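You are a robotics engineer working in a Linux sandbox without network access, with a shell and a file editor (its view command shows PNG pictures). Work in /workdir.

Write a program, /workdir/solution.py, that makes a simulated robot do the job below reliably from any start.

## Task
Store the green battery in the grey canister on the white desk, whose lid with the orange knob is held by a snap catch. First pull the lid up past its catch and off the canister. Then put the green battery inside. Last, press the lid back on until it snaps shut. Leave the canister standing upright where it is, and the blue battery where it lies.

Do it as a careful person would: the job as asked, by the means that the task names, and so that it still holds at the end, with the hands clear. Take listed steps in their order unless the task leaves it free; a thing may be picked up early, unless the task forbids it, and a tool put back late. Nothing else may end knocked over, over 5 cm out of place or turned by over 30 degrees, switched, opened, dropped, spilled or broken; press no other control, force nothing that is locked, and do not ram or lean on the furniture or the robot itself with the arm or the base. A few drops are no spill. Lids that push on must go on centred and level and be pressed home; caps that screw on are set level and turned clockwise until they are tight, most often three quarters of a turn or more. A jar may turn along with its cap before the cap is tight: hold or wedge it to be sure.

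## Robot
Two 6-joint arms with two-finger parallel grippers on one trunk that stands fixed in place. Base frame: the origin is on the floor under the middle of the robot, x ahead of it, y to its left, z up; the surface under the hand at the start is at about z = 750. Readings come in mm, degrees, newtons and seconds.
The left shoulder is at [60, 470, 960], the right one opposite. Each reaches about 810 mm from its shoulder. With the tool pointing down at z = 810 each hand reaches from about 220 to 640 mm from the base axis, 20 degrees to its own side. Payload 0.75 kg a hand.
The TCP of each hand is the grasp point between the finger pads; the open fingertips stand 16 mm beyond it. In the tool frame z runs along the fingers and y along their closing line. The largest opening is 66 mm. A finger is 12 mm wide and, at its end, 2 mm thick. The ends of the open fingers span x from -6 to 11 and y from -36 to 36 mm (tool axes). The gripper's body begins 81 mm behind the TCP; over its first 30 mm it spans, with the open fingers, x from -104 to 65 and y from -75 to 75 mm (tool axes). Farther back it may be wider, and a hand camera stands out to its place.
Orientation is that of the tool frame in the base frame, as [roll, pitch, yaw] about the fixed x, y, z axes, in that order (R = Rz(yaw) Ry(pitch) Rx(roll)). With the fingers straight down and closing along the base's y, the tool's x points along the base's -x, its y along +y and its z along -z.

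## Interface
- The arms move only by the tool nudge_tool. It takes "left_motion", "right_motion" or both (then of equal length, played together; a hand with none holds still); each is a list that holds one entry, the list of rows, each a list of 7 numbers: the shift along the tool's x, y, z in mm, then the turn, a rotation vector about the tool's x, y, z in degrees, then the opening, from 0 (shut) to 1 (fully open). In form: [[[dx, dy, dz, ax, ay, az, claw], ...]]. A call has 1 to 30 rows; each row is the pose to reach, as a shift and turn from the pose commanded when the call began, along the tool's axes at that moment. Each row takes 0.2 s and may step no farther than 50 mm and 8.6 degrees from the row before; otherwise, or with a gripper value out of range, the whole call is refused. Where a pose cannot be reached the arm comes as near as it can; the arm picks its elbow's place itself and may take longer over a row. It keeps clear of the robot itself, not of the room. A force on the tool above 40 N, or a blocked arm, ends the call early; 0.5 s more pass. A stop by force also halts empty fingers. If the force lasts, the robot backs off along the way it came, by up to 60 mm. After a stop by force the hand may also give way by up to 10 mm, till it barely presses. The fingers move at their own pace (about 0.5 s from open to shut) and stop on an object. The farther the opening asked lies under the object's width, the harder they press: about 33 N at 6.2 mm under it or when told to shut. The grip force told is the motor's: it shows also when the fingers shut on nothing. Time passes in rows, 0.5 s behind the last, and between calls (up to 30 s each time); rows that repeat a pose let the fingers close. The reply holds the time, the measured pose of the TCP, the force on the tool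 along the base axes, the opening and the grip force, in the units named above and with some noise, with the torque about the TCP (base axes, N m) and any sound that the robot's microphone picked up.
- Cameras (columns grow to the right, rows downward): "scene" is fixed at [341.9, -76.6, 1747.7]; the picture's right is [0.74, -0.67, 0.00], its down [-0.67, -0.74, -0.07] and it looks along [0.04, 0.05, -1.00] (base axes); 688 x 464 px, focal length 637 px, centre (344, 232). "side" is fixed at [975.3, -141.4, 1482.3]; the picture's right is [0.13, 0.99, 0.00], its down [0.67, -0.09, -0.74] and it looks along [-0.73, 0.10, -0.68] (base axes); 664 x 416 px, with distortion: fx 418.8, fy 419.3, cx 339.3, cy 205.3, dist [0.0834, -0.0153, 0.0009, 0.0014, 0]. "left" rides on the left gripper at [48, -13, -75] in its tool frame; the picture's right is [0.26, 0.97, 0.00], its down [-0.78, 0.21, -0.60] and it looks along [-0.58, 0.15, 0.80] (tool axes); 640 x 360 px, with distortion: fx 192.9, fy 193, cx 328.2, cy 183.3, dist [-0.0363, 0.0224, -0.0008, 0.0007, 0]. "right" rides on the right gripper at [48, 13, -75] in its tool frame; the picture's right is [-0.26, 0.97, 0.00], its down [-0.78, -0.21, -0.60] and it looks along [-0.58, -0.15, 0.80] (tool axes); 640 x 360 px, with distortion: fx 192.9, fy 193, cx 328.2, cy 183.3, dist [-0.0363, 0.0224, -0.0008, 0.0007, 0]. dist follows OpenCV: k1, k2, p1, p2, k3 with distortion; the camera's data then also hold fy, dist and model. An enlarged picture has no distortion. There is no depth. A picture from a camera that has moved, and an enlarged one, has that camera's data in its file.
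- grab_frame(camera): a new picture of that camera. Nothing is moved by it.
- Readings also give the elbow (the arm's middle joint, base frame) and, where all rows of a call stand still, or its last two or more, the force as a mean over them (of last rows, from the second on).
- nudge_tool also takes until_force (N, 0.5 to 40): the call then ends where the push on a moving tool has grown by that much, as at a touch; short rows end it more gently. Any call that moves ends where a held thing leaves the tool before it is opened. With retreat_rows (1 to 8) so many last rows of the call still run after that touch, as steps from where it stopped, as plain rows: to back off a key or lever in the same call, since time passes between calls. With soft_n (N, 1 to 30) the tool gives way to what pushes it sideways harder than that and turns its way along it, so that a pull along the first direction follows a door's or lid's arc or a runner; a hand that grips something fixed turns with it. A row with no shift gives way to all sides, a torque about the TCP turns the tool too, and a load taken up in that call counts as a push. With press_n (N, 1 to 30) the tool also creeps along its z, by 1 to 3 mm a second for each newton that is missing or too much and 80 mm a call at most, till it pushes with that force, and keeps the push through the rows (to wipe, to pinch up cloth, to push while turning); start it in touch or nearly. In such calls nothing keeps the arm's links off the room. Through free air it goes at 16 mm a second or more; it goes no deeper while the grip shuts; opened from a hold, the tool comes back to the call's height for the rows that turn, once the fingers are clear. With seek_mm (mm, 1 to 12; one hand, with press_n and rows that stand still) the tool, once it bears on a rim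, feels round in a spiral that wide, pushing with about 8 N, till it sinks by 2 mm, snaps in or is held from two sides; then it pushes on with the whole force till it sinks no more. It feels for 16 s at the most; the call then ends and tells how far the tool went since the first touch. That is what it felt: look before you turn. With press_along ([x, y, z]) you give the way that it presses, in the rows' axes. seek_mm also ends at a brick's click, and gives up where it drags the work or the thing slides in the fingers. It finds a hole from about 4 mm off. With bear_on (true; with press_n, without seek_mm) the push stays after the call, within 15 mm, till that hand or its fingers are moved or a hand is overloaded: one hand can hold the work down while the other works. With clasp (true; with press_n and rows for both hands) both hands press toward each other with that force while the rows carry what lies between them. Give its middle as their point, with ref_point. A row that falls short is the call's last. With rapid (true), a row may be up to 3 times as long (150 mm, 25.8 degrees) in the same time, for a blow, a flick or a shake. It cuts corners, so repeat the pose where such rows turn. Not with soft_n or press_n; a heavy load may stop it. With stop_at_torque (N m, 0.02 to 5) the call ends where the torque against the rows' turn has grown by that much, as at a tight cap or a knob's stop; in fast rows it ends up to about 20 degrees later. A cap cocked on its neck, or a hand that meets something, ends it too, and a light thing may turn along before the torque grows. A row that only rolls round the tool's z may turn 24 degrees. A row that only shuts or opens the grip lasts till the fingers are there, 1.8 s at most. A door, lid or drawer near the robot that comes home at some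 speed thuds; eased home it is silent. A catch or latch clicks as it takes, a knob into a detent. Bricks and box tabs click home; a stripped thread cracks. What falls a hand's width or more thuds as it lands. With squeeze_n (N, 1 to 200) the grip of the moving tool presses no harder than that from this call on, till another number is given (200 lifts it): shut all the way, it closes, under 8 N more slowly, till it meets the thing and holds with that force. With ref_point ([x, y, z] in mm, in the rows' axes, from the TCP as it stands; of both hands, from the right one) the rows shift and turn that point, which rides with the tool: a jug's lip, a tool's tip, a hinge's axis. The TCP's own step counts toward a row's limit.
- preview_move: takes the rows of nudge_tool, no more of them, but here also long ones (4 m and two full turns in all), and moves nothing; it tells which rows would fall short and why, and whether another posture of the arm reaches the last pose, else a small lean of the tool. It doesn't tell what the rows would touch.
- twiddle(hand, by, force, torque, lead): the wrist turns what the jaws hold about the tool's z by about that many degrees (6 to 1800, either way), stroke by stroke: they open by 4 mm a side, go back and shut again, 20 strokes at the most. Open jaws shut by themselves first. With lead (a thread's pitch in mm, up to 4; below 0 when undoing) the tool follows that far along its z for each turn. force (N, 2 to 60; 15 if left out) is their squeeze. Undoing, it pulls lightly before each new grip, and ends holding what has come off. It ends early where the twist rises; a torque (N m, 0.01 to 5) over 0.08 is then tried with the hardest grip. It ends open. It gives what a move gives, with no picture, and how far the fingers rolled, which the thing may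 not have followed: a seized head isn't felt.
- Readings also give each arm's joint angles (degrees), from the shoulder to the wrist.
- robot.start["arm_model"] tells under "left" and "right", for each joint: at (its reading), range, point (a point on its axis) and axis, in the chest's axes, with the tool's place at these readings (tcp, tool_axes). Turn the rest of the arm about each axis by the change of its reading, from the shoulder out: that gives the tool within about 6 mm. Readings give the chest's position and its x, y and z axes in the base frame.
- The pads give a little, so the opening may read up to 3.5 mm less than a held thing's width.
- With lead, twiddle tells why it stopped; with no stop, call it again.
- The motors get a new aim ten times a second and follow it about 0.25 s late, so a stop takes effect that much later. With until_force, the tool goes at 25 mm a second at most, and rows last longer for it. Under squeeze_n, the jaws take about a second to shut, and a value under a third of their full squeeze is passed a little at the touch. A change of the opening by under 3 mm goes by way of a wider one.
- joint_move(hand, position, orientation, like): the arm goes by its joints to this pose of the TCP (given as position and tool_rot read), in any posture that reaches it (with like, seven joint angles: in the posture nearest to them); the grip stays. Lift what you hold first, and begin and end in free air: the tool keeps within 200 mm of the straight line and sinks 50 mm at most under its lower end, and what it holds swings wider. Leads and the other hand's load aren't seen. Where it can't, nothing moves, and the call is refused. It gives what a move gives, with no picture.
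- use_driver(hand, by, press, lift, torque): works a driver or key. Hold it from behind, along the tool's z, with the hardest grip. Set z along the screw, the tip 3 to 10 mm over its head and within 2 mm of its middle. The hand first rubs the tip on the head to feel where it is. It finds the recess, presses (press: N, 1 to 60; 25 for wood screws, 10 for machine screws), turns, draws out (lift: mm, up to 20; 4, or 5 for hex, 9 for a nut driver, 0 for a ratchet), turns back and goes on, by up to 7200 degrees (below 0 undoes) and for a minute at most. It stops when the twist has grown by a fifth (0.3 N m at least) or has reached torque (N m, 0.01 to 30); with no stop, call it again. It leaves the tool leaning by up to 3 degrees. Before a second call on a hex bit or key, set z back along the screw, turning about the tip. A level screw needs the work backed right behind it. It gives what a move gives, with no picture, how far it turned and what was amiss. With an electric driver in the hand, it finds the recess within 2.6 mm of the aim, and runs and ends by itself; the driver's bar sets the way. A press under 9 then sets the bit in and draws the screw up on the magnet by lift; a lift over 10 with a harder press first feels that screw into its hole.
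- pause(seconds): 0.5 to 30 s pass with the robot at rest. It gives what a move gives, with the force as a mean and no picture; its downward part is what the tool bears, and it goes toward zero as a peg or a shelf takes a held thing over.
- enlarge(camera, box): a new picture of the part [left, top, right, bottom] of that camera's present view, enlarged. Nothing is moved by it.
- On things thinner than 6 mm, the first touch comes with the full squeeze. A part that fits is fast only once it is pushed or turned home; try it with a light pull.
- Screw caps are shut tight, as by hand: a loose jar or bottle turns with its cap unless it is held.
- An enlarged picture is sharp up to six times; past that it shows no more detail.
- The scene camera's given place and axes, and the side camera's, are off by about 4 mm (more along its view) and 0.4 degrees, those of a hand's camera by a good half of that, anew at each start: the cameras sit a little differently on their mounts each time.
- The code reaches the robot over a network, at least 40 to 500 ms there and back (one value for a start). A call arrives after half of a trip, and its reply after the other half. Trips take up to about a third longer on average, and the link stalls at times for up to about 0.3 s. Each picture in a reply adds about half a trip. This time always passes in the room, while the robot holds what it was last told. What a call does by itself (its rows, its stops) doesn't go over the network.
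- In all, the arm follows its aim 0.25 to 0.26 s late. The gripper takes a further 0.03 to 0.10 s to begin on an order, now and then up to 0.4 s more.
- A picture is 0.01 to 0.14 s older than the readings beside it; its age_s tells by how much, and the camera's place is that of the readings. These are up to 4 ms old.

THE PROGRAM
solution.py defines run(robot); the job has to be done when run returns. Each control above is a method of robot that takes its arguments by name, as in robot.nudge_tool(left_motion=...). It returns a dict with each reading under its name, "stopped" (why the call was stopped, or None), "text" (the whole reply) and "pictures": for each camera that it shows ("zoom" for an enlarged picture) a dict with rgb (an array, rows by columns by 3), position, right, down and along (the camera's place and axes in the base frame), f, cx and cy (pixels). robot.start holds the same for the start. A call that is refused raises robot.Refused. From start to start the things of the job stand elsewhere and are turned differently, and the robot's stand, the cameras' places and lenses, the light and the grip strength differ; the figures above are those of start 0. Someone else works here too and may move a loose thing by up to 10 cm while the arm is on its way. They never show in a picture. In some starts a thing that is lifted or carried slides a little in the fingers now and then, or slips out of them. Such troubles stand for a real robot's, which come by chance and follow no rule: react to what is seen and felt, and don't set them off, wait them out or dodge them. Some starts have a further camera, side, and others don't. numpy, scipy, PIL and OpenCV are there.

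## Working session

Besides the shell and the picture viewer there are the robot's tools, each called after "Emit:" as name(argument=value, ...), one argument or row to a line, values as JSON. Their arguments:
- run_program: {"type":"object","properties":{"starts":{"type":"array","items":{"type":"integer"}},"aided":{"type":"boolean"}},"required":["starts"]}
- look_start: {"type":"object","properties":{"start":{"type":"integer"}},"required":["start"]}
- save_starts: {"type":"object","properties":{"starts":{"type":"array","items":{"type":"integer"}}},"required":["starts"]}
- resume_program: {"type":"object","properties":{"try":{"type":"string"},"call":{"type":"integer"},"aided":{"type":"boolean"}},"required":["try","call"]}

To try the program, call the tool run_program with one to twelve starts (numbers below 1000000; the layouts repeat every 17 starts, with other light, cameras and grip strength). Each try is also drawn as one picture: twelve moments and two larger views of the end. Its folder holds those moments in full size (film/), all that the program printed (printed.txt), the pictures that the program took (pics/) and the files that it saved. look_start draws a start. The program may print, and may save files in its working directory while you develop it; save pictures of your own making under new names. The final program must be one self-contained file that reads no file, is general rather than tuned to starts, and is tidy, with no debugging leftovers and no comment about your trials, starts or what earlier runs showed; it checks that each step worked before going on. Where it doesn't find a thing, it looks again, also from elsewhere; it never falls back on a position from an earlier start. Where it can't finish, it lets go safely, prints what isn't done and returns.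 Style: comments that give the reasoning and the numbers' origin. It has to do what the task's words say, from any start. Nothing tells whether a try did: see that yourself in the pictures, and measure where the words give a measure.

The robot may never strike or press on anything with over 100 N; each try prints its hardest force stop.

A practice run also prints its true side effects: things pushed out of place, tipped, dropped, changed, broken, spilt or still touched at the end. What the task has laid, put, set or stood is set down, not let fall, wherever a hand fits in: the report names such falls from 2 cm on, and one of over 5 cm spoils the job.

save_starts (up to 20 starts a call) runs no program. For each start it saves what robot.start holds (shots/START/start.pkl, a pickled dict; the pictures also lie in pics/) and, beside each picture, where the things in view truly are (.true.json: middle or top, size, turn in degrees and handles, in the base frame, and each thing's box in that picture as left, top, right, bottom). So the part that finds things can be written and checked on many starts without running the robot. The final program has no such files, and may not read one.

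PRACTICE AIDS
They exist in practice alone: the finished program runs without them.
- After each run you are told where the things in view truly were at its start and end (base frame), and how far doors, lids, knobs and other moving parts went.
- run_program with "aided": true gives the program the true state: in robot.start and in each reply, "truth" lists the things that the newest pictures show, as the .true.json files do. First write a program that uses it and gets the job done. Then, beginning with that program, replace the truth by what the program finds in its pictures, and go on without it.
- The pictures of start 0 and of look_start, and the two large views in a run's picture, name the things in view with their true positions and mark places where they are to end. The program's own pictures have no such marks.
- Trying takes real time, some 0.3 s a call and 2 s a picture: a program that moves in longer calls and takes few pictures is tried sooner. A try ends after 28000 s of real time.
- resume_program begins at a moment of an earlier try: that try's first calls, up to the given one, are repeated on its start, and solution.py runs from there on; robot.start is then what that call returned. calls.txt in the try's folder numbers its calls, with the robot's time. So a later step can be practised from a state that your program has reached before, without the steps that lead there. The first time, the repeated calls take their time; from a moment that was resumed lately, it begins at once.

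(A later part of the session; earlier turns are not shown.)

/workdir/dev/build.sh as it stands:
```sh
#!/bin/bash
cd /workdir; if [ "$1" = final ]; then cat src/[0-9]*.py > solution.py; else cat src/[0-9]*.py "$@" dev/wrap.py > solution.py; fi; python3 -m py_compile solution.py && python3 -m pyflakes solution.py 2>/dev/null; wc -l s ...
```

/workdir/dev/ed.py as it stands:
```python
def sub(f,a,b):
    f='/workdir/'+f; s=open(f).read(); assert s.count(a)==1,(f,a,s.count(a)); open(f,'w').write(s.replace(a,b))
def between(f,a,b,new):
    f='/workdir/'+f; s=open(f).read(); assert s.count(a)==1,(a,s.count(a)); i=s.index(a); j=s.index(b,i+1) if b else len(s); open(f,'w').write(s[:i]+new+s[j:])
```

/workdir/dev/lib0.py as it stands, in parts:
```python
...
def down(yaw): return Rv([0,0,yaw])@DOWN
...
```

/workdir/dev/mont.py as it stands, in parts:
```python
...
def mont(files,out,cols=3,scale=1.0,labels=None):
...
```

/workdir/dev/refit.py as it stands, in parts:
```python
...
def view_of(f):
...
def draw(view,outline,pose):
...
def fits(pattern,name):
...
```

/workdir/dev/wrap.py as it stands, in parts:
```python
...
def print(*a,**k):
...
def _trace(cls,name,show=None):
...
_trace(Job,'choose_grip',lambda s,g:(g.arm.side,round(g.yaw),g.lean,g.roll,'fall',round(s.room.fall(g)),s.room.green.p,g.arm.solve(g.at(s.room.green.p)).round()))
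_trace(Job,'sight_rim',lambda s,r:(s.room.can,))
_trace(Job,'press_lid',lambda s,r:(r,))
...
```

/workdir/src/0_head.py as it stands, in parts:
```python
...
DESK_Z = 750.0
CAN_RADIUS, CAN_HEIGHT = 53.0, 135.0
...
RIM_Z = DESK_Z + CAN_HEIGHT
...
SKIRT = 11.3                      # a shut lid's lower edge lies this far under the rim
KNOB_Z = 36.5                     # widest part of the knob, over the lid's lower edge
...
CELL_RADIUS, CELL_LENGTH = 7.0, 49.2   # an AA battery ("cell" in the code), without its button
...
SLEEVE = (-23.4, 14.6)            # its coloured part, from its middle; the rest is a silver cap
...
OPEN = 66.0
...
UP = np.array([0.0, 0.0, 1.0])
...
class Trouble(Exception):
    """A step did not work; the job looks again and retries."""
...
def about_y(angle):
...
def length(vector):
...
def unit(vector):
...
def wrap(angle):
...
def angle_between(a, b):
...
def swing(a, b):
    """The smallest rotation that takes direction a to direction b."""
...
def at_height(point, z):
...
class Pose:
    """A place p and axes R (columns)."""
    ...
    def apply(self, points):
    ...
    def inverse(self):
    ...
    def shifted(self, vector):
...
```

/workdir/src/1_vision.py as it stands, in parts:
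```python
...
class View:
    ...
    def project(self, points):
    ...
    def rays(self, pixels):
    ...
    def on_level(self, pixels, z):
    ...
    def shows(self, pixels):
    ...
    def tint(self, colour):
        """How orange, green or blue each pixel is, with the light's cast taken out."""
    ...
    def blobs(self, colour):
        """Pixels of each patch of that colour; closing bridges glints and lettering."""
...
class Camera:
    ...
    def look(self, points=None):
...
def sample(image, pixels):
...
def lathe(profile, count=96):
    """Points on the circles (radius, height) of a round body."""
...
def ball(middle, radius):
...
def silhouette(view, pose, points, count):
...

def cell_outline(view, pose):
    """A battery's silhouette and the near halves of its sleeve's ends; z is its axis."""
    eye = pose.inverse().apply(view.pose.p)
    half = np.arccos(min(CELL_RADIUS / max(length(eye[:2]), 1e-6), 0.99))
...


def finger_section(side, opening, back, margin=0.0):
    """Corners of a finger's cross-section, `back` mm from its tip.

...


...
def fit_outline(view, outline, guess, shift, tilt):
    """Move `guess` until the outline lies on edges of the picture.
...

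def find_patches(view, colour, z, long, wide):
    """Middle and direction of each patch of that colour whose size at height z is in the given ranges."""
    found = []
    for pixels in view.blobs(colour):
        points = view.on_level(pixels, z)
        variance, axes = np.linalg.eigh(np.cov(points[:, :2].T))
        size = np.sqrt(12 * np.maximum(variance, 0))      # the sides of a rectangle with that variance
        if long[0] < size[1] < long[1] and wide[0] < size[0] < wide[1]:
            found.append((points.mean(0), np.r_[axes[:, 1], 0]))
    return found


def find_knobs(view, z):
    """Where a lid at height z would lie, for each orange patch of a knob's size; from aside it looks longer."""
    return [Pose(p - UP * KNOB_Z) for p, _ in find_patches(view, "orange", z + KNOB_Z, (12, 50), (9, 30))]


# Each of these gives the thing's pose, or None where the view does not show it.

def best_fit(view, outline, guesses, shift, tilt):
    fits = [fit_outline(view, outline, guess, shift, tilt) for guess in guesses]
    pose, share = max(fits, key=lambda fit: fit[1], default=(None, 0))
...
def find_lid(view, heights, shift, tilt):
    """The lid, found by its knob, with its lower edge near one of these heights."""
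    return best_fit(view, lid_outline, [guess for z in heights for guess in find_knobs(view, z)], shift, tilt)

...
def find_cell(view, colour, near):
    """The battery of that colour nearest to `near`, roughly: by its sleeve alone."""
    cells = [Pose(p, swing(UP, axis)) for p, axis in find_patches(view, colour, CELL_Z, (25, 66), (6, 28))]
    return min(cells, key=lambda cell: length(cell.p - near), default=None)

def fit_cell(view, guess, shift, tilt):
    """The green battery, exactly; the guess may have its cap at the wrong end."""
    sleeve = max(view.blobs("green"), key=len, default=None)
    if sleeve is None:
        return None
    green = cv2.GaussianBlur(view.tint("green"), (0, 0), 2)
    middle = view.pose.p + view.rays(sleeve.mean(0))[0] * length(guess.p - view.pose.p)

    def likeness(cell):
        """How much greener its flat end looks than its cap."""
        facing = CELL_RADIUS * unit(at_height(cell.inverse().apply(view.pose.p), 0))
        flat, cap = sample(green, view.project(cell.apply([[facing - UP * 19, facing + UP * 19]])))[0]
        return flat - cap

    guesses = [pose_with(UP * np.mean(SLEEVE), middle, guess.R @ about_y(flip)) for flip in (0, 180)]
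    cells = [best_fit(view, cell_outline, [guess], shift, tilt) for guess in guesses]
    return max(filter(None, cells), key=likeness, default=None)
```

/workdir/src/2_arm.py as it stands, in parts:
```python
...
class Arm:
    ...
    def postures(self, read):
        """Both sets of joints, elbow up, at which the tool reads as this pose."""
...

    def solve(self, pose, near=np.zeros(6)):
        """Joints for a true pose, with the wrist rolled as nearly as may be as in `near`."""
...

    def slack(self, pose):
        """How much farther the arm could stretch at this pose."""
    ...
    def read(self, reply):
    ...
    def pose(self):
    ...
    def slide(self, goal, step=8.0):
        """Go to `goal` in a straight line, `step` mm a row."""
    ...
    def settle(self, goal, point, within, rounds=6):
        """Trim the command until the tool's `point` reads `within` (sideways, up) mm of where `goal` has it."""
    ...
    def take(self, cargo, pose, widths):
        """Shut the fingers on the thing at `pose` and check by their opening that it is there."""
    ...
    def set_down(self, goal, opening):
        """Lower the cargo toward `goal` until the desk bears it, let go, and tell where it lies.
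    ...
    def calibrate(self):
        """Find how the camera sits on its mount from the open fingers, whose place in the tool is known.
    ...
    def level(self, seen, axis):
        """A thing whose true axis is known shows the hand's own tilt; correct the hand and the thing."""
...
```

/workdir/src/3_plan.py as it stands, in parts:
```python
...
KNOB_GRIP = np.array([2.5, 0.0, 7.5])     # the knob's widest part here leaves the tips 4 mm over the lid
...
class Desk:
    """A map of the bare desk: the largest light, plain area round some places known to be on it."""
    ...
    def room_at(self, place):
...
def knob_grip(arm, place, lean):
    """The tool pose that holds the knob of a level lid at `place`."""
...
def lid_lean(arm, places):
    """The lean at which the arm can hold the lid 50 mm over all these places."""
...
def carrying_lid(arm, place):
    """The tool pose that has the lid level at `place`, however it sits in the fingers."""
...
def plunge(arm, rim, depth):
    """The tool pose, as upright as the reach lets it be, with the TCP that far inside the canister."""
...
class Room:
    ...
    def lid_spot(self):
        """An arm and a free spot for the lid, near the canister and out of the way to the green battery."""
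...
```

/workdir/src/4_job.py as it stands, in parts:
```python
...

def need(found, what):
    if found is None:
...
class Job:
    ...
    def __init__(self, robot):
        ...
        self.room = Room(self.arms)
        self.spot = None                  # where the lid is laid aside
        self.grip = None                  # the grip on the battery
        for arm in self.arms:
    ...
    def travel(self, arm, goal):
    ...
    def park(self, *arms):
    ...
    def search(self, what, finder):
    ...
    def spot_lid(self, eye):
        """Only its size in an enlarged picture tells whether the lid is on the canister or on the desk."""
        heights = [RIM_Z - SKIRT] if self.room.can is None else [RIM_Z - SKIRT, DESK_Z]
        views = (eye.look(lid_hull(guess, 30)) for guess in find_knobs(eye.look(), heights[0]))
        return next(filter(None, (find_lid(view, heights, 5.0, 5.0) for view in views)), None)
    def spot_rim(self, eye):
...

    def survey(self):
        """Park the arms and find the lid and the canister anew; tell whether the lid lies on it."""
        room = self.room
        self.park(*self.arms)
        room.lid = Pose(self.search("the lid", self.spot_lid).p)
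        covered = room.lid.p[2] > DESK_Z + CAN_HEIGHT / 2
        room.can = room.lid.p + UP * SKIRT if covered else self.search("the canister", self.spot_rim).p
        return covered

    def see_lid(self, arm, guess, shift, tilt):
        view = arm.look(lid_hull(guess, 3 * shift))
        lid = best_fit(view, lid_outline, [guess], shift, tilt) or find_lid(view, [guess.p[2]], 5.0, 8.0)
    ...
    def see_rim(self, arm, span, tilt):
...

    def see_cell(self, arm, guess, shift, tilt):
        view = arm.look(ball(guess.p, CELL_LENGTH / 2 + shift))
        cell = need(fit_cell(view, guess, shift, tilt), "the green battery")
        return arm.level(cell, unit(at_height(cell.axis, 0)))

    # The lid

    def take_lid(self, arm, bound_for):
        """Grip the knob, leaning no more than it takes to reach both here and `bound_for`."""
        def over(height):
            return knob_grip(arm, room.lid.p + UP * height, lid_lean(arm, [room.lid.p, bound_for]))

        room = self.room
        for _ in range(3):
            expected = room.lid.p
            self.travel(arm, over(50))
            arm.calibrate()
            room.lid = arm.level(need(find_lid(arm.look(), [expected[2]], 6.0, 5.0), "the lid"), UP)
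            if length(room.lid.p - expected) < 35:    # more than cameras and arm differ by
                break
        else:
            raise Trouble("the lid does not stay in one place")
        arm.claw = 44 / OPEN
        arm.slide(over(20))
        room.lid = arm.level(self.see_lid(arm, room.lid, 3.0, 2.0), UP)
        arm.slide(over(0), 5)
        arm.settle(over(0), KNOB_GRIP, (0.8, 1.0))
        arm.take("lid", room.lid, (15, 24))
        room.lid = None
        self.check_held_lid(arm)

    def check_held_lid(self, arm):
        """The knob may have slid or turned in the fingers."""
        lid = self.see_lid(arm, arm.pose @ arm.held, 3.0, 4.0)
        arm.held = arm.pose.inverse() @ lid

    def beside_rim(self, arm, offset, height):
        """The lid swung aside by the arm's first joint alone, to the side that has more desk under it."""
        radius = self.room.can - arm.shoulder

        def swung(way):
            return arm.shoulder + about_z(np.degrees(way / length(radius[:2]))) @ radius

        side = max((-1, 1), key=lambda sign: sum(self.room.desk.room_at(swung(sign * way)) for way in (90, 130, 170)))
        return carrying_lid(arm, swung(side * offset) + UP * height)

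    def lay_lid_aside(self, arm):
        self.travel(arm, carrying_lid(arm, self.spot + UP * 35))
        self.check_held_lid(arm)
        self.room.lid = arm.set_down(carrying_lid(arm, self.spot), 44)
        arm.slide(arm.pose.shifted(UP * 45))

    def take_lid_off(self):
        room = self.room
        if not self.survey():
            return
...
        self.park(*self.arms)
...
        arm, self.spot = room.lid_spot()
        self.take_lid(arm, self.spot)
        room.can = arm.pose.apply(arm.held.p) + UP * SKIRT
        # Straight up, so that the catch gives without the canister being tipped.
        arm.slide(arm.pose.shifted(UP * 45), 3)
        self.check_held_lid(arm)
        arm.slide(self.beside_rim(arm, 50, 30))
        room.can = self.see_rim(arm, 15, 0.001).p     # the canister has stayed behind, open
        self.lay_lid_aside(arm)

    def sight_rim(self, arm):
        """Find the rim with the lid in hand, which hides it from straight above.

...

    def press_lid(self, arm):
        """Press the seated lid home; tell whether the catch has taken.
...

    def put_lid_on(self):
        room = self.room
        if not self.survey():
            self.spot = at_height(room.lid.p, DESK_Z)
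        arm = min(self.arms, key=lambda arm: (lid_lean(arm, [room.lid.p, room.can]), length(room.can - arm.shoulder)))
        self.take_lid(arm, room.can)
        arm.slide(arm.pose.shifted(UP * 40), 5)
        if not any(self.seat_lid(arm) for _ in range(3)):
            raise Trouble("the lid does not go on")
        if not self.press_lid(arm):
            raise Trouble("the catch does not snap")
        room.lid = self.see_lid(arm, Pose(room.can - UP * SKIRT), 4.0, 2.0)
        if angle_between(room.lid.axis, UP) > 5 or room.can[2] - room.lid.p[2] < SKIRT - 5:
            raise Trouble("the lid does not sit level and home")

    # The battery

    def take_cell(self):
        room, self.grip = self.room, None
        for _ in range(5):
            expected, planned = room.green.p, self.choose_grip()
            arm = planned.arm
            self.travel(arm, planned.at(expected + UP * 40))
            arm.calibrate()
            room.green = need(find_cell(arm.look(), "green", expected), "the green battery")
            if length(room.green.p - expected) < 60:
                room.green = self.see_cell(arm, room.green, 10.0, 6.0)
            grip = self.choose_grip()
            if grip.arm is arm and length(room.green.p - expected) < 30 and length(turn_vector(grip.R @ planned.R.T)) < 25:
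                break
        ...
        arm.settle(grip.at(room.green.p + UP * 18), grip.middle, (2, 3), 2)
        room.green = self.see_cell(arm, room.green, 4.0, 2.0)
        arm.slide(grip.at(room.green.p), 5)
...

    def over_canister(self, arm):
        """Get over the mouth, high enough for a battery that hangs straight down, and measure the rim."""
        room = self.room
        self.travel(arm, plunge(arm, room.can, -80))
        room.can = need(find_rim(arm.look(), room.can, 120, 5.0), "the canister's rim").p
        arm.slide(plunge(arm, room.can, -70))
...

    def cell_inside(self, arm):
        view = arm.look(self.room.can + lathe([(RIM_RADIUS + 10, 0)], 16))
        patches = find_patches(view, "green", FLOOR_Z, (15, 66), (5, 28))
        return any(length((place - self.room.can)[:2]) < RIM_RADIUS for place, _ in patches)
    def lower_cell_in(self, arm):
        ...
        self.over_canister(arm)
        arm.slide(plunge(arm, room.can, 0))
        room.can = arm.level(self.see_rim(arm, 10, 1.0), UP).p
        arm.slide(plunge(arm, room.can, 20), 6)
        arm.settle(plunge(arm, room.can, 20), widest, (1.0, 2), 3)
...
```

View /workdir/view/a.png

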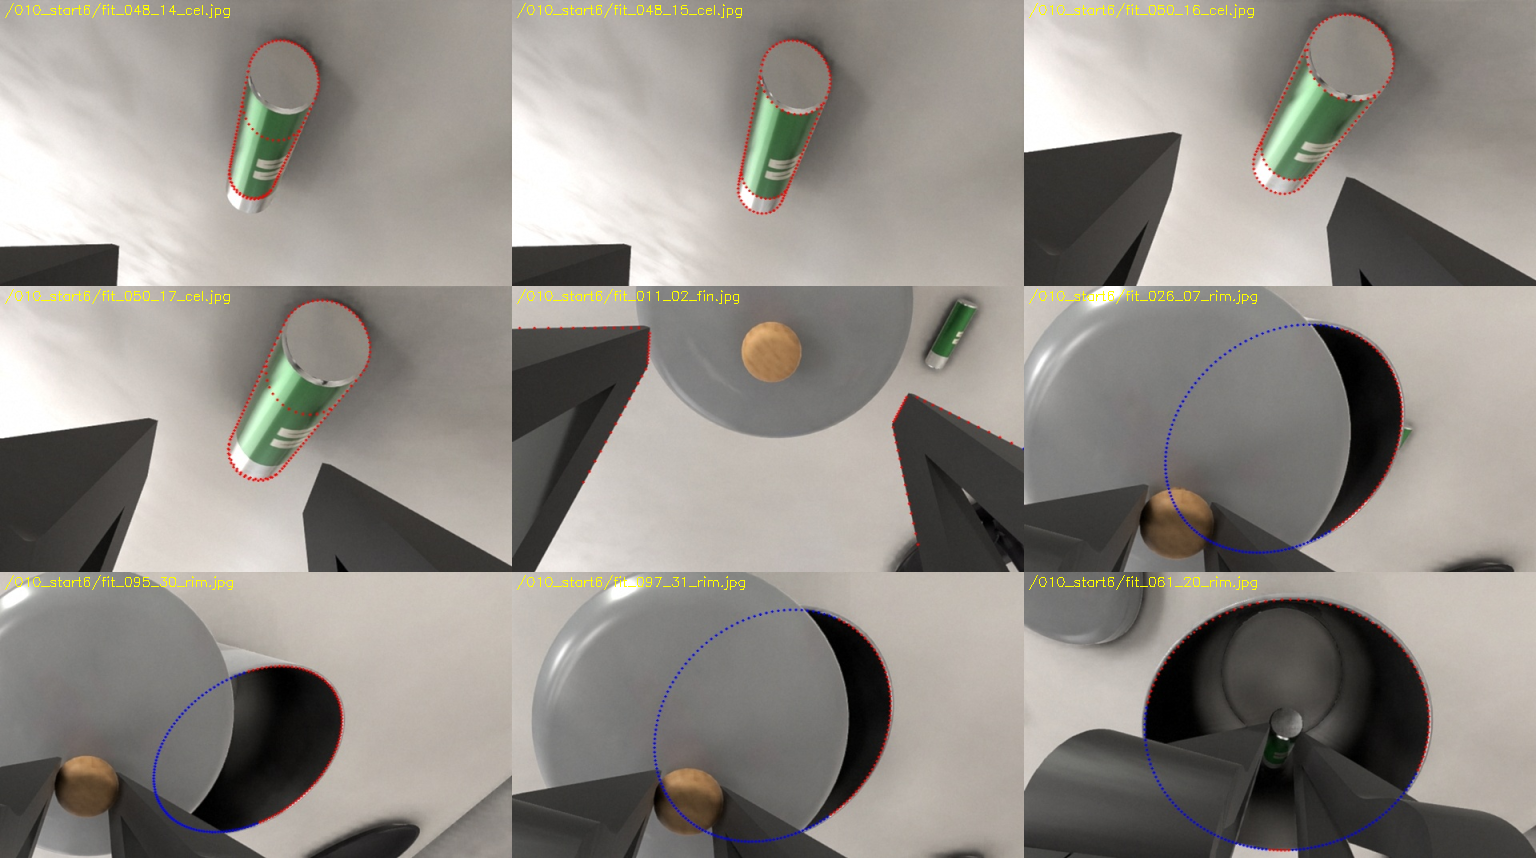

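```bash
cd /workdir && rm view/a.png; python3 dev/mont.py view/a.png 3 0.7 runs/011_start0/fit_086* runs/011_start0/fit_209* runs/011_start2/fit_089* $(ls runs/011_start4/fit_079* | tail -1) $(ls runs/011_start4/fit_124* | tail -1) $(ls runs/011_start4/pics/*_left.png | sed -n 4p); ls runs/011_start4/pics/*_left.png; grep -E 'level' runs/011_start4/trace.txt | head -12; for s in 1 3 5; do grep -E 'level|sight' runs/011_start$s/trace.txt | cut -d' ' -f4- | tr '\n' ';'; echo; done
```

```text
runs/011_start4/pics/000_left.png
runs/011_start4/pics/013_left.png
runs/011_start4/pics/061_left.png
runs/011_start4/pics/104_left.png
runs/011_start4/pics/126_left.png
runs/011_start4/pics/147_left.png
runs/011_start4/pics/163_left.png
runs/011_start4/pics/193_left.png
runs/011_start4/pics/214_left.png
runs/011_start4/pics/234_left.png
#11 t23 << level [385.  -61.9 867.7] skew [ 0.5 -2.5 -0.3]
#13 t26 << level [384.5 -61.  867.9] skew [ 0.7 -2.2 -0.3]
#44 t81 << level [566.7  32.1 756.2] skew [-0.4 -4.3 -1.6]
#51 t103 << level [563.7  41.1 754.8] skew [ 0.6  0.3 -1. ]
#53 t108 << level [563.8  40.9 755.6] skew [ 0.6  0.4 -1. ]
#79 t160 << level [510.5  -8.1 756.3] skew [-0.4 -2.2 -1.6]
#98 t209 << level [510.8  -7.  759.3] skew [-0.4 -3.4 -1.6]
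#117 t259 << level [510.8  -7.7 757.8] skew [-0.4 -2.7 -1.6]
#124 t281 << level [512.  -33.5 753.5] skew [ 0.4 -1.4 -0.9]
#131 t303 << level [511.2  -8.3 758. ] skew [-0.4 -2.3 -1.6]
#138 t325 << level [512.3 -33.4 753.4] skew [ 0.4 -1.4 -0.9]
#145 t347 << level [511.7  -9.2 757.3] skew [-0.5 -1.5 -1.5]
level [292.9 -77.5 870.6] skew [-1.1  1.8 -0. ];level [292.1 -77.  870.3] skew [-1.   1.1  0. ];level [520.7  38.2 754.9] skew [-0.6 -1.4  0.4];level [520.1  38.3 755.3] skew [-0.7 -1.   0.4];level [290.2 -76.6 880.8] skew [-2.7  1.8  0.3];level [290.3 -78.2 882.5] skew [-2.2  2.   0.3];level [ 377.6 -283.7  751.1] skew [-1.   1.6  0.3];level [ 377.4 -283.6  750.5] skew [-0.8  1.1  0.3];level [296.8 -76.9 883.4] skew [-1.5  0.8  0.3];sight_rim [291.6 -76.7 881.8];
level [234.8  62.7 874.3] skew [0.5 0.1 0. ];level [234.6  62.1 873.7] skew [ 0.6 -0.3  0. ];level [297.6 291.6 759.9] skew [ 0.6 -1.  -0. ];level [297.8 288.3 757.1] skew [ 0.6  0.  -0. ];level [230.7  66.2 884.2] skew [ 1.3  2.3 -0. ];level [231.5  64.1 884.6] skew [ 1.4  1.  -0. ];level [447.8  63.9 754. ] skew [ 6.7 -1.5 -0.1];level [452.4  68.8 751.3] skew [ 0.3 -0.1  0.2];level [230.4  62.8 881.4] skew [0.7 2.2 0.2];sight_rim [231.   66.2 883.7];
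level [ 327.5 -130.1  869.8] skew [-1.2 -0.8 -0. ];level [ 327.4 -130.3  870.1] skew [-1.2 -1.2  0. ];level [530.7 -52.1 759.9] skew [-1.2 -1.1  0. ];level [529.  -52.1 759.9] skew [-1.2  0.2 -0. ];level [ 324.5 -130.4  881. ] skew [-2.7 -0.2 -0. ];level [ 325.4 -132.   882.7] skew [-1.7  0.2 -0. ];level [ 496.3 -243.5  749.2] skew [-1.1 -1.2  0. ];level [ 496.1 -243.8  749.6] skew [-1.  -1.4  0. ];level [ 330.7 -126.1  885.3] skew [-2.  -1.9 -0. ];sight_rim [ 325.6 -126.9  882.7];level [ 330.3 -125.4  884.8] skew [-2.1 -1.8 -0. ];sight_rim [ 323.9 -127.9  883.4];
```

View /workdir/view/a.png

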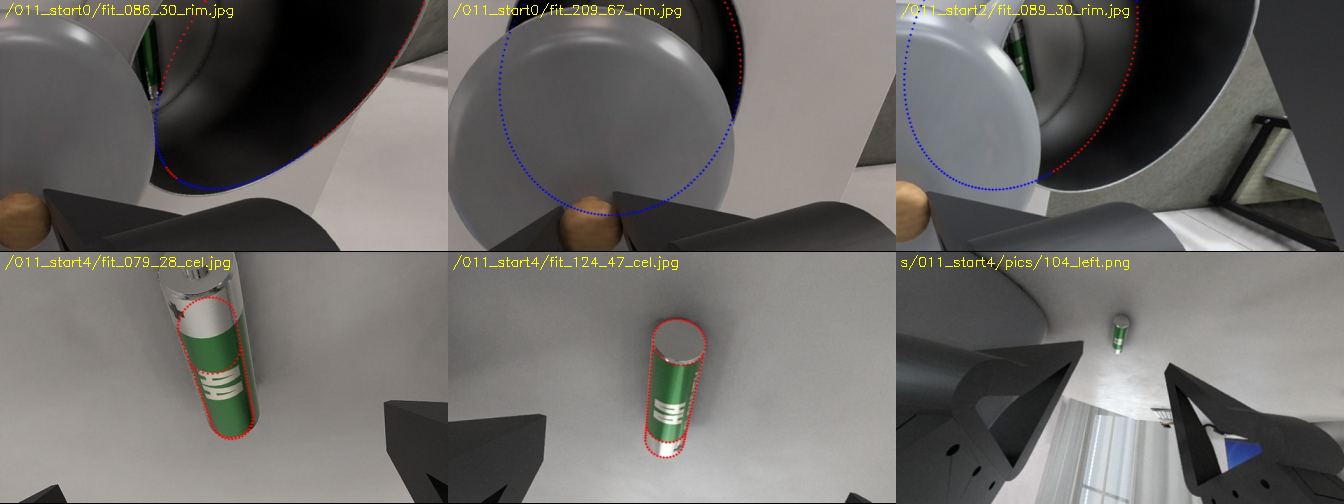

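```bash
cd /workdir && python3 - <<'E'
exec(open('/workdir/dev/ed.py').read())
f='src/1_vision.py'
between(f,'def find_patches(','# Each of these gives','''def find_patches(view, colour, z, long, wide):
    """Middle and direction of each patch of that colour that, at height z, looks that long and wide."""
    found = []
    for pixels in view.blobs(colour):
        points = view.on_level(pixels, z)
        sight = view.on_level(pixels.mean(0), z)[0] - view.pose.p
        spread = np.linalg.eigvalsh(np.cov(view.rays(pixels).T))[1:]
        size = length(sight) * np.sqrt(12 * np.maximum(spread, 0))    # the sides of a rectangle that spreads so
        if long[0] < size[1] < long[1] and wide[0] < size[0] < wide[1] and sight[2] < -20:
            smear = sight[:2] / sight[2] * size[0] / 4    # its thickness draws it out along a slanting sight
            axes = np.linalg.eigh(np.cov(points[:, :2].T) - np.outer(smear, smear))[1]
            found.append((view.pose.p + sight, np.r_[axes[:, 1], 0]))
    return found


def find_knobs(view, heights):
    """Where the lid would lie at each of these heights, for each orange patch of its knob's size."""
    return [Pose(p - UP * KNOB_Z) for z in heights for p, _ in find_patches(view, "orange", z + KNOB_Z, (12, 36), (8, 28))]


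''')
sub(f,"[guess for z in heights for guess in find_knobs(view, z)]","find_knobs(view, heights)")
sub(f,"CELL_Z, (25, 66), (6, 28))","CELL_Z, (12, 56), (6, 24))")
between(f,'def fit_cell(',None,'''def fit_cell(view, guess, shift, tilt):
    """The green battery, exactly; the guess need only have about its direction, either way round."""
    pixels = max(view.blobs("green"), key=len, default=None)
    if pixels is None:
        return None
    green = cv2.GaussianBlur(view.tint("green"), (0, 0), 2)

    def sight_and_size(pixels):
        moments = cv2.moments(cv2.convexHull(pixels.astype(np.float32)))
        area = max(moments["m00"], 1.0)
        return view.rays([moments["m10"] / area, moments["m01"] / area])[0], np.sqrt(area)

    def onto_patch(cell):
        """Move it till its sleeve has the green patch's middle and size."""
        sight, size = sight_and_size(pixels)
        for _ in range(4):
            own_sight, own_size = sight_and_size(view.project(cell.apply(lathe([(CELL_RADIUS, z) for z in SLEEVE], 24))))
            away = swing(own_sight, sight) @ (cell.p - view.pose.p)
            cell = Pose(view.pose.p + away * np.clip(own_size / size, 0.9, 1.1), cell.R)
        return cell

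    def likeness(cell):
        """How much greener its flat end looks than its cap."""
        facing = CELL_RADIUS * unit(at_height(cell.inverse().apply(view.pose.p), 0))
        flat, cap = sample(green, view.project(cell.apply([[facing - UP * 19, facing + UP * 19]])))[0]
        return flat - cap

    ways = [Pose(guess.p, guess.R @ about_y(flip)) for flip in (0, 180)]
    cells = [best_fit(view, cell_outline, [way, onto_patch(way)], shift, tilt) for way in ways]
    return max(filter(None, cells), key=likeness, default=None)


''')
f='src/2_arm.py'
between(f,'    def solve(','    def slack(','''    def solve(self, pose, near=(0, 0, 0, 0, 80, 0)):
        """Joints for a true pose, with the wrist as nearly as may be as in `near`.

        The readings are truest with the wrist bent down, hence the default.
        """
        return min(self.postures(Pose(pose.p, pose.R @ self.skew.T)),
                   key=lambda q: length((q - near)[3:] * [1, 1, 0.3]))

''')
f='src/4_job.py'
sub(f,"find_knobs(eye.look(), heights[0])","find_knobs(eye.look(), heights)")
between(f,'    def survey(self):','    def see_lid(','''    def survey(self):
        """Park the arms and find the lid and the canister anew; tell whether the lid lies on it."""
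        room = self.room
        self.park(*self.arms)
        lid = self.search("the lid", self.spot_lid).p
        covered = lid[2] > DESK_Z + CAN_HEIGHT / 2
        room.lid = Pose(at_height(lid, RIM_Z - SKIRT if covered else DESK_Z))     # a far camera misjudges heights
        room.can = at_height(lid if covered else self.search("the canister", self.spot_rim).p, RIM_Z)
        return covered

''')
between(f,'    def see_cell(','    def check_held_lid','''    def see_cell(self, arm, guess, shift, tilt):
        view = arm.look(ball(guess.p, CELL_LENGTH / 2 + 3 * shift))
        cell = need(fit_cell(view, guess, shift, tilt), "the green battery")
        return arm.level(cell, unit(at_height(cell.axis, 0)))

    def measure_rim(self, arm, over):
        """Go to the pose `over(rim)` and measure from there where the rim is and how the hand is tilted."""
        room = self.room
        for _ in range(3):
            expected = room.can
            self.travel(arm, over(expected))
            room.can = need(self.spot_rim(arm), "the canister's rim").p
            room.can = arm.level(self.see_rim(arm, 12, 4.0), UP).p
            if length(room.can - expected) < NEAR:
                arm.slide(over(room.can))
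                room.can = arm.level(self.see_rim(arm, 8, 2.0), UP).p
                return
        raise Trouble("the canister does not stay in one place")

    # The lid

    def take_lid(self, arm, lean):
        def over(height):
            return knob_grip(arm, room.lid.p + UP * height, lean)

        room = self.room
        for _ in range(3):
            expected = room.lid.p
            self.travel(arm, over(50))
            arm.calibrate()
            room.lid = arm.level(need(self.spot_lid(arm), "the lid"), UP)
            if length(room.lid.p - expected) < NEAR:
                break
        else:
            raise Trouble("the lid does not stay in one place")
        arm.claw = 44 / OPEN
        arm.slide(over(20))
        room.lid = arm.level(self.see_lid(arm, room.lid, 3.0, 2.0), UP)
        arm.slide(over(0), 5)
        arm.settle(over(0), KNOB_GRIP, (1.0, 1.2), 4)
        arm.take("lid", room.lid, (15, 24))
        room.lid = None
        self.check_held_lid(arm)

''')
between(f,'    def check_held_lid','    def press_lid(','''    def check_held_lid(self, arm):
        """The knob may have slid or turned in the fingers."""
        lid = self.see_lid(arm, arm.pose @ arm.held, 3.0, 4.0)
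        arm.held = arm.pose.inverse() @ lid
        return lid

    def beside_rim(self, arm):
        """The held lid hides the rim; 45 mm to the side that has more desk under it, a third of it shows."""
        room = self.room
        side = unit(np.cross(UP, room.can - arm.shoulder))
        side = max(side, -side, key=lambda way: sum(room.desk.room_at(room.can + way * far) for far in (90, 130, 170)))
        return carrying_lid(arm, room.can + side * 45 + UP * 28)

    def check_canister(self, arm):
        if length(self.see_rim(arm, 16, 0.001).p - self.room.can) > 8:    # the hand's twist accounts for 5 mm
            raise Trouble("the canister has moved")

    def lay_lid_aside(self, arm):
        self.travel(arm, carrying_lid(arm, self.spot + UP * 35))
        self.check_held_lid(arm)
        self.room.lid = arm.set_down(carrying_lid(arm, self.spot), 44)
        arm.slide(arm.pose.shifted(UP * 45))

    def pull_lid(self, arm):
        self.take_lid(arm, lid_lean(arm, [self.room.can, self.spot]))
        self.room.can = arm.pose.apply(arm.held.p) + UP * SKIRT
        arm.slide(arm.pose.shifted(UP * 45), 3)       # straight up, so that the canister is not tipped
        self.check_held_lid(arm)
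        arm.slide(self.beside_rim(arm))
        self.check_canister(arm)                      # it has stayed behind, open
        self.lay_lid_aside(arm)

    def take_lid_off(self):
        room = self.room
        if self.survey():
            room.green = self.search("the green battery", self.spot_cell)
            self.park(*self.arms)
            room.desk = Desk(self.cameras[0].look(), [room.can, room.green.p])
            self.lid_arm, self.spot = room.lid_spot()
            self.pull_lid(self.lid_arm)

    def seat_lid(self, arm, offset):
        """Lower the lid onto the rim, that far off its measured middle; tell whether it went on."""
        def at(height):
            return carrying_lid(arm, self.room.can + offset + UP * height)

        arm.slide(at(14), 5)
        self.check_held_lid(arm)
        arm.slide(at(5), 3)
        arm.settle(at(5), arm.held.p, (0.6, 2.0), 6)
        for depth in (5, 10, 14, 17):
            arm.slide(at(-depth), 3)
            if self.latched:
                break
        lid = self.check_held_lid(arm)
        # With one side of its edge on the rim it would tilt by 7 degrees and stay 7 mm up.
        if self.latched or (self.room.can[2] - lid.p[2] > SKIRT - 4 and angle_between(lid.axis, UP) < 4):
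            self.room.can = at_height(lid.p, self.room.can[2])
            return True
        arm.slide(arm.pose.shifted(UP * 20), 4)
        return False

''')
between(f,'    def put_lid_on(self):','    # The battery','''    def put_lid_on(self):
        room = self.room
        if self.survey():                             # after a slip or a miss: begin again from the desk
            if self.latched:
                return
            self.pull_lid(self.lid_arm)
        self.spot = at_height(room.lid.p, DESK_Z)
        lean, _, arm = min((lid_lean(arm, [self.spot, room.can]), arm.side, arm) for arm in self.arms)
        self.lid_arm = arm
        # The hand's errors change with its posture, so the rim is measured from the one that will place the lid.
        self.measure_rim(arm, lambda rim: knob_grip(arm, rim + UP * 10, lean))
        skew = arm.skew
        self.take_lid(arm, lean)
        arm.slide(arm.pose.shifted(UP * 40), 5)
        arm.skew = skew
        self.travel(arm, self.beside_rim(arm))
        self.check_held_lid(arm)
        self.check_canister(arm)
        if not any(self.seat_lid(arm, offset) for offset in [np.zeros(3), *lathe([(2.5, 0)], 5)]):
            raise Trouble("the lid does not go on")
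        if not self.press_lid(arm):
            raise Trouble("the catch does not snap")
        room.lid = self.see_lid(arm, Pose(room.can - UP * SKIRT), 4.0, 2.0)

''')
sub(f,'''            if length(room.green.p - expected) < 60:
                room.green = self.see_cell(arm, room.green, 10.0, 6.0)
''','''            room.green = self.see_cell(arm, room.green, 6.0, 6.0)
''')
sub(f,"length(room.green.p - expected) < 30 and","length(room.green.p - expected) < NEAR and")
sub(f,"self.see_cell(arm, room.green, 4.0, 2.0)","self.see_cell(arm, room.green, 3.0, 2.0)")
between(f,'    def over_canister(','    def cell_inside(','''    def over_canister(self, arm):
        """Get over the mouth, high enough for a battery that hangs straight down."""
        self.measure_rim(arm, lambda rim: plunge(arm, rim, -75))

''')
sub(f,'''        arm.slide(plunge(arm, room.can, 0))
        room.can = arm.level(self.see_rim(arm, 10, 1.0), UP).p
''','''        arm.slide(plunge(arm, room.can, -10))
        room.can = self.see_rim(arm, 10, 0.001).p
''')
sub(f,"FLOOR_Z, (15, 66), (5, 28))","FLOOR_Z, (12, 56), (4, 24))")
sub(f,"        self.spot = None                  # where the lid is laid aside\n","        self.lid_arm = self.spot = None   # which arm lays the lid aside, and where\n")
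sub(f,'''def need(found''','''NEAR = 35.0       # cameras and arms differ by less; a thing found farther off has been moved


def need(found''')
sub('dev/wrap.py',"_trace(Job,'sight_rim',lambda s,r:(s.room.can,))","_trace(Job,'seat_lid',lambda s,r:(r,s.room.can))")
E
cat > dev/t9.py <<'E'
exec(open('dev/refit.py').read())
ims=[];labs=[];seen=set()
for d,f in fits('01[01]*','cell'):
    if (d,f['n']) in seen: continue
    seen.add((d,f['n']))
    v=view_of(f); p=fit_cell(v,Pose(*f['guess']),min(f['shift'],6),f['tilt'])
    ims.append(draw(v,cell_outline,p or Pose(*f['guess']))); labs.append(d[-10:]+' %d %s'%(f['n'],p and p.p))
mont(ims,'view/a.png',5,.5,labs)
E
python3 dev/t9.py; dev/build.sh
```

```text
1392 solution.py
```

View /workdir/view/a.png

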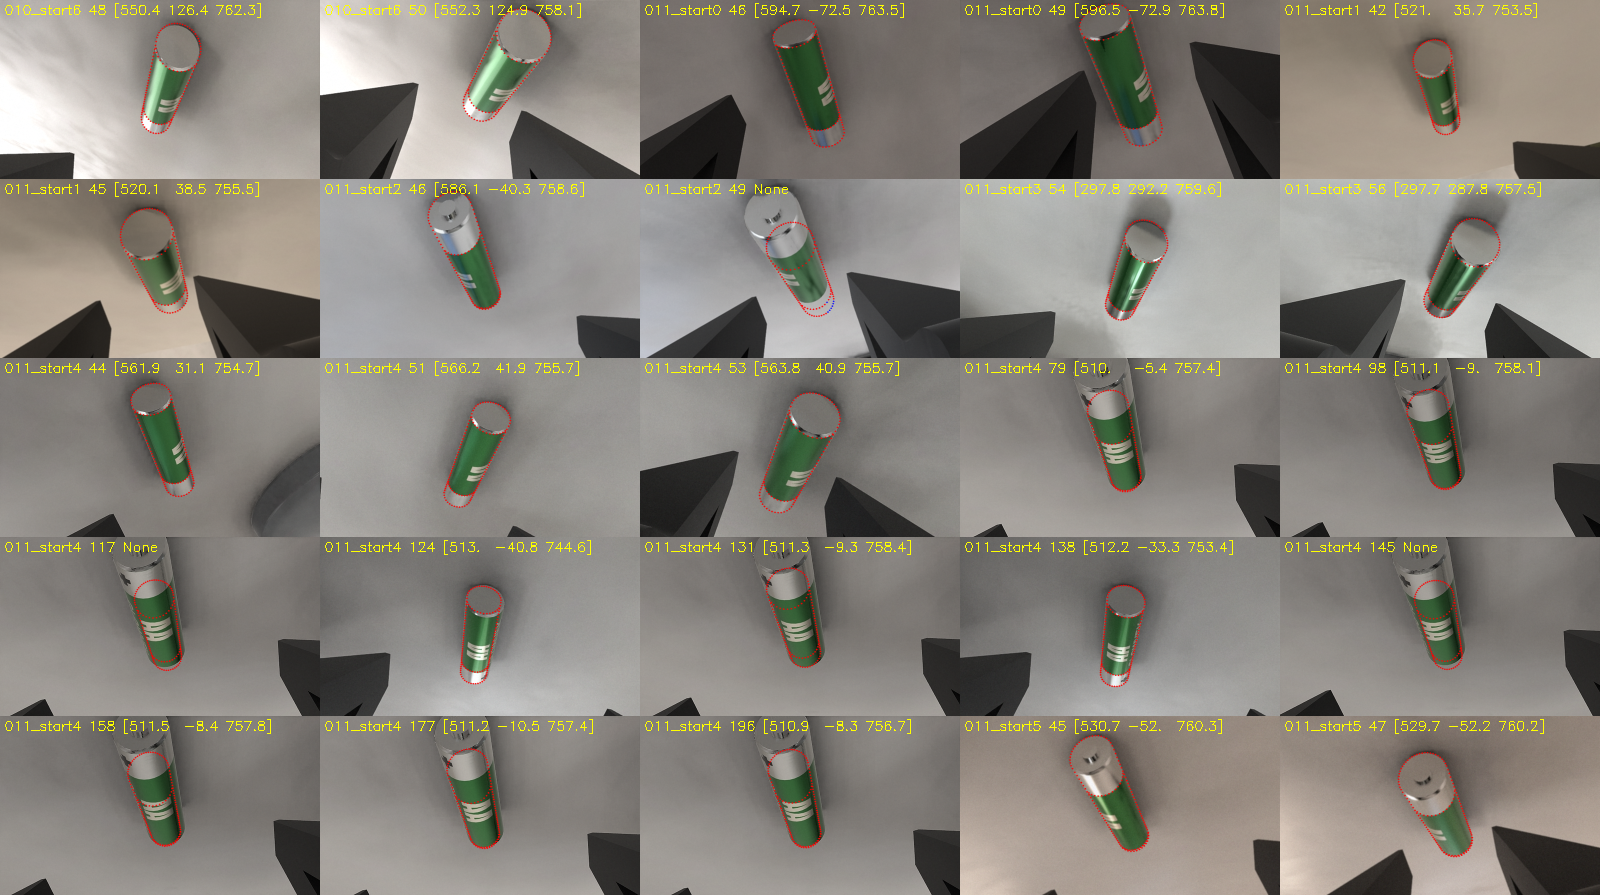

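```bash
cd /workdir && cat > dev/t10.py <<'E'
exec(open('dev/refit.py').read())
ims=[];seen=set()
for d,f in fits('01[01]*','cell'):
    k=(d[-1],f['n'])
    if k in seen or k not in[('4',79),('2',49),('4',124),('6',50)]: continue
    seen.add(k)
    v=view_of(f); t=v.tint('green'); m=np.zeros_like(v.rgb,np.uint8); m[...,1]=np.clip(t*1000,0,255); m[...,2]=(t>0.055)*120; m[...,0]=(t>0.02)*120
    ims+=[v.rgb[:,100:540,::-1].astype(np.uint8),m[:,100:540]]; print(k,[len(b) for b in v.blobs('green')],f['cam'][0],f['guess'][0])
mont(ims,'view/a.png',4,.9)
E
python3 dev/t10.py
```

```text
('6', 50) [6585] [485.4 205.3 818.8] [555.7 121.5 757.9]
('2', 49) [6265] [487.3 -51.4 809.4] [599.2 -36.5 758.8]
('4', 79) [9262, 36, 30] [ 527.2 -137.6  833.6] [508.    1.7 755.9]
('4', 124) [5357] [484.5  88.5 851.7] [508.8 -20.7 756.9]
```

View /workdir/view/a.png

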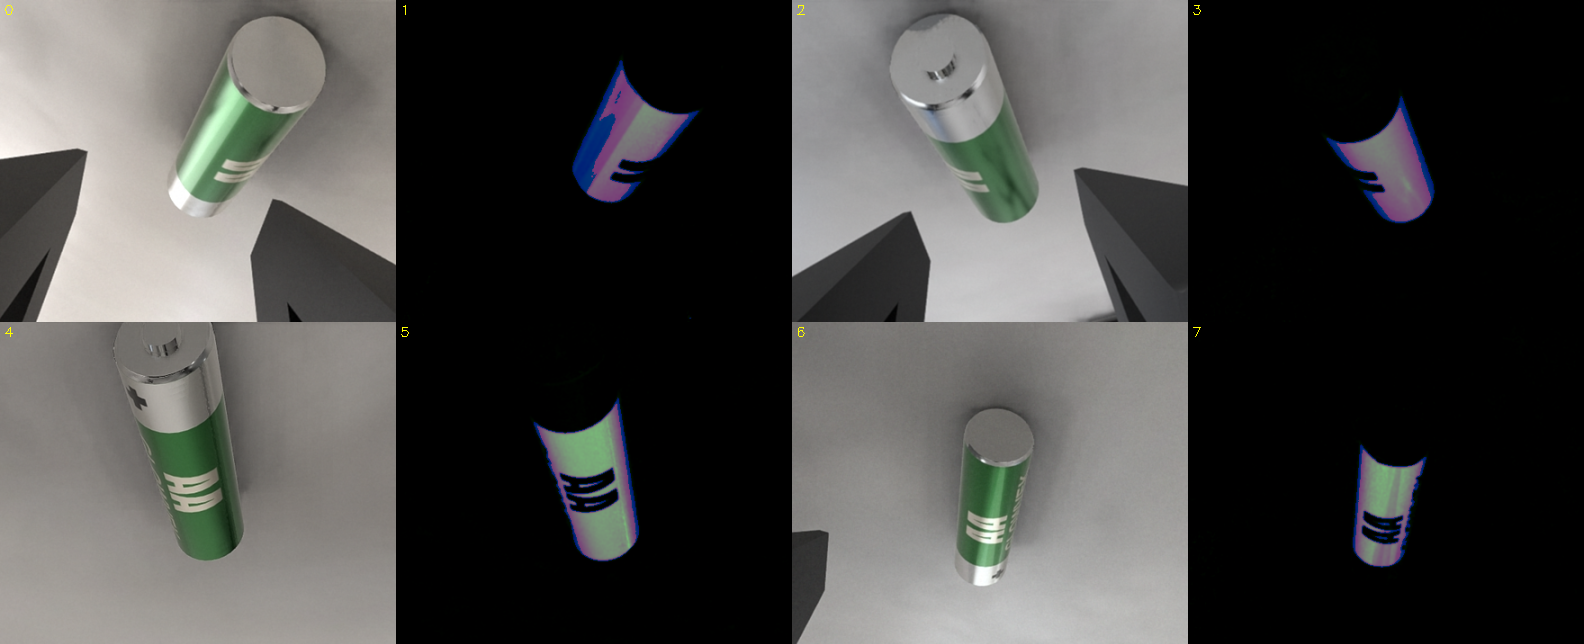

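```bash
cd /workdir && python3 - <<'E'
exec(open('/workdir/dev/ed.py').read())
f='src/1_vision.py'
between(f,'def cell_outline(','def finger_section','''def sleeve_ends(view, pose):
    """The arcs at which a battery's sleeve ends, short of its sides, where the gloss drowns its colour."""
    eye = pose.inverse().apply(view.pose.p)
    half = np.arccos(min(CELL_RADIUS / max(length(eye[:2]), 1e-6), 0.99))
    angle = np.arctan2(eye[1], eye[0]) + 0.8 * np.linspace(-half, half, 14)
    arc = CELL_RADIUS * np.c_[np.cos(angle), np.sin(angle), 0 * angle]
    return [arc + UP * end for end in SLEEVE]


def cell_outline(view, pose):
    body = lathe([(CELL_RADIUS, -CELL_LENGTH / 2), (CELL_RADIUS, CELL_LENGTH / 2)], 48)
    return [silhouette(view, pose, body, 100)] + sleeve_ends(view, pose)


''')
between(f,'def fit_cell(',None,'''def fit_cell(view, guess, tilt):
    """The green battery, exactly; the guess need only have about its direction, either way round."""
    blobs = view.blobs("green")
    if not blobs:
        return None
    pieces = [blob for blob in blobs if len(blob) > max(map(len, blobs)) / 5]     # the lettering may part it
    patch = cv2.convexHull(np.vstack(pieces).astype(np.float32))

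    def sleeve(cell):
        return cv2.convexHull(view.project(cell.apply(np.vstack(sleeve_ends(view, cell)))).astype(np.float32))

    def sight_and_size(hull):
        moments = cv2.moments(hull)
        area = max(moments["m00"], 1.0)
        return view.rays([moments["m10"] / area, moments["m01"] / area])[0], np.sqrt(area)

    def onto_patch(cell, scale):
        """Move it till its sleeve has the patch's middle, and `scale` times its size."""
        sight, size = sight_and_size(patch)
        for _ in range(6):
            own_sight, own_size = sight_and_size(sleeve(cell))
            away = swing(own_sight, sight) @ (cell.p - view.pose.p)
            cell = Pose(view.pose.p + away * np.clip(own_size / size / scale, 0.9, 1.1), cell.R)
        return cell

    def overlap(cell):
        common = cv2.intersectConvexConvex(sleeve(cell), patch)[0]
        return common / max(cv2.contourArea(sleeve(cell)) + cv2.contourArea(patch) - common, 1.0)

    fits = [fit_outline(view, cell_outline, onto_patch(Pose(guess.p, guess.R @ about_y(flip)), scale), 3.0, tilt)
            for flip in (0, 180) for scale in (0.97, 1.01, 1.05)]
    score, cell = max(((share + overlap(cell), cell) for cell, share in fits), key=lambda fit: fit[0])
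    return cell if score > 1.25 else None


''')
f='src/4_job.py'
between(f,'    def see_cell(','        return arm.level(cell','''    def see_cell(self, arm, margin, tilt):
        view = arm.look(ball(self.room.green.p, CELL_LENGTH / 2 + margin))
        cell = need(fit_cell(view, self.room.green, tilt), "the green battery")
''')
sub(f,"self.see_cell(arm, room.green, 6.0, 6.0)","self.see_cell(arm, 20, 6.0)")
sub(f,"self.see_cell(arm, room.green, 3.0, 2.0)","self.see_cell(arm, 8, 2.0)")
E
sed -i "s/fit_cell(v,Pose(\*f\['guess'\]),min(f\['shift'\],6),f\['tilt'\])/fit_cell(v,Pose(*f['guess']),f['tilt'])/" dev/t9.py; time python3 dev/t9.py; dev/build.sh
```

```text
1399 solution.py
real	0m15.234s
user	0m27.665s
sys	0m1.117s
```

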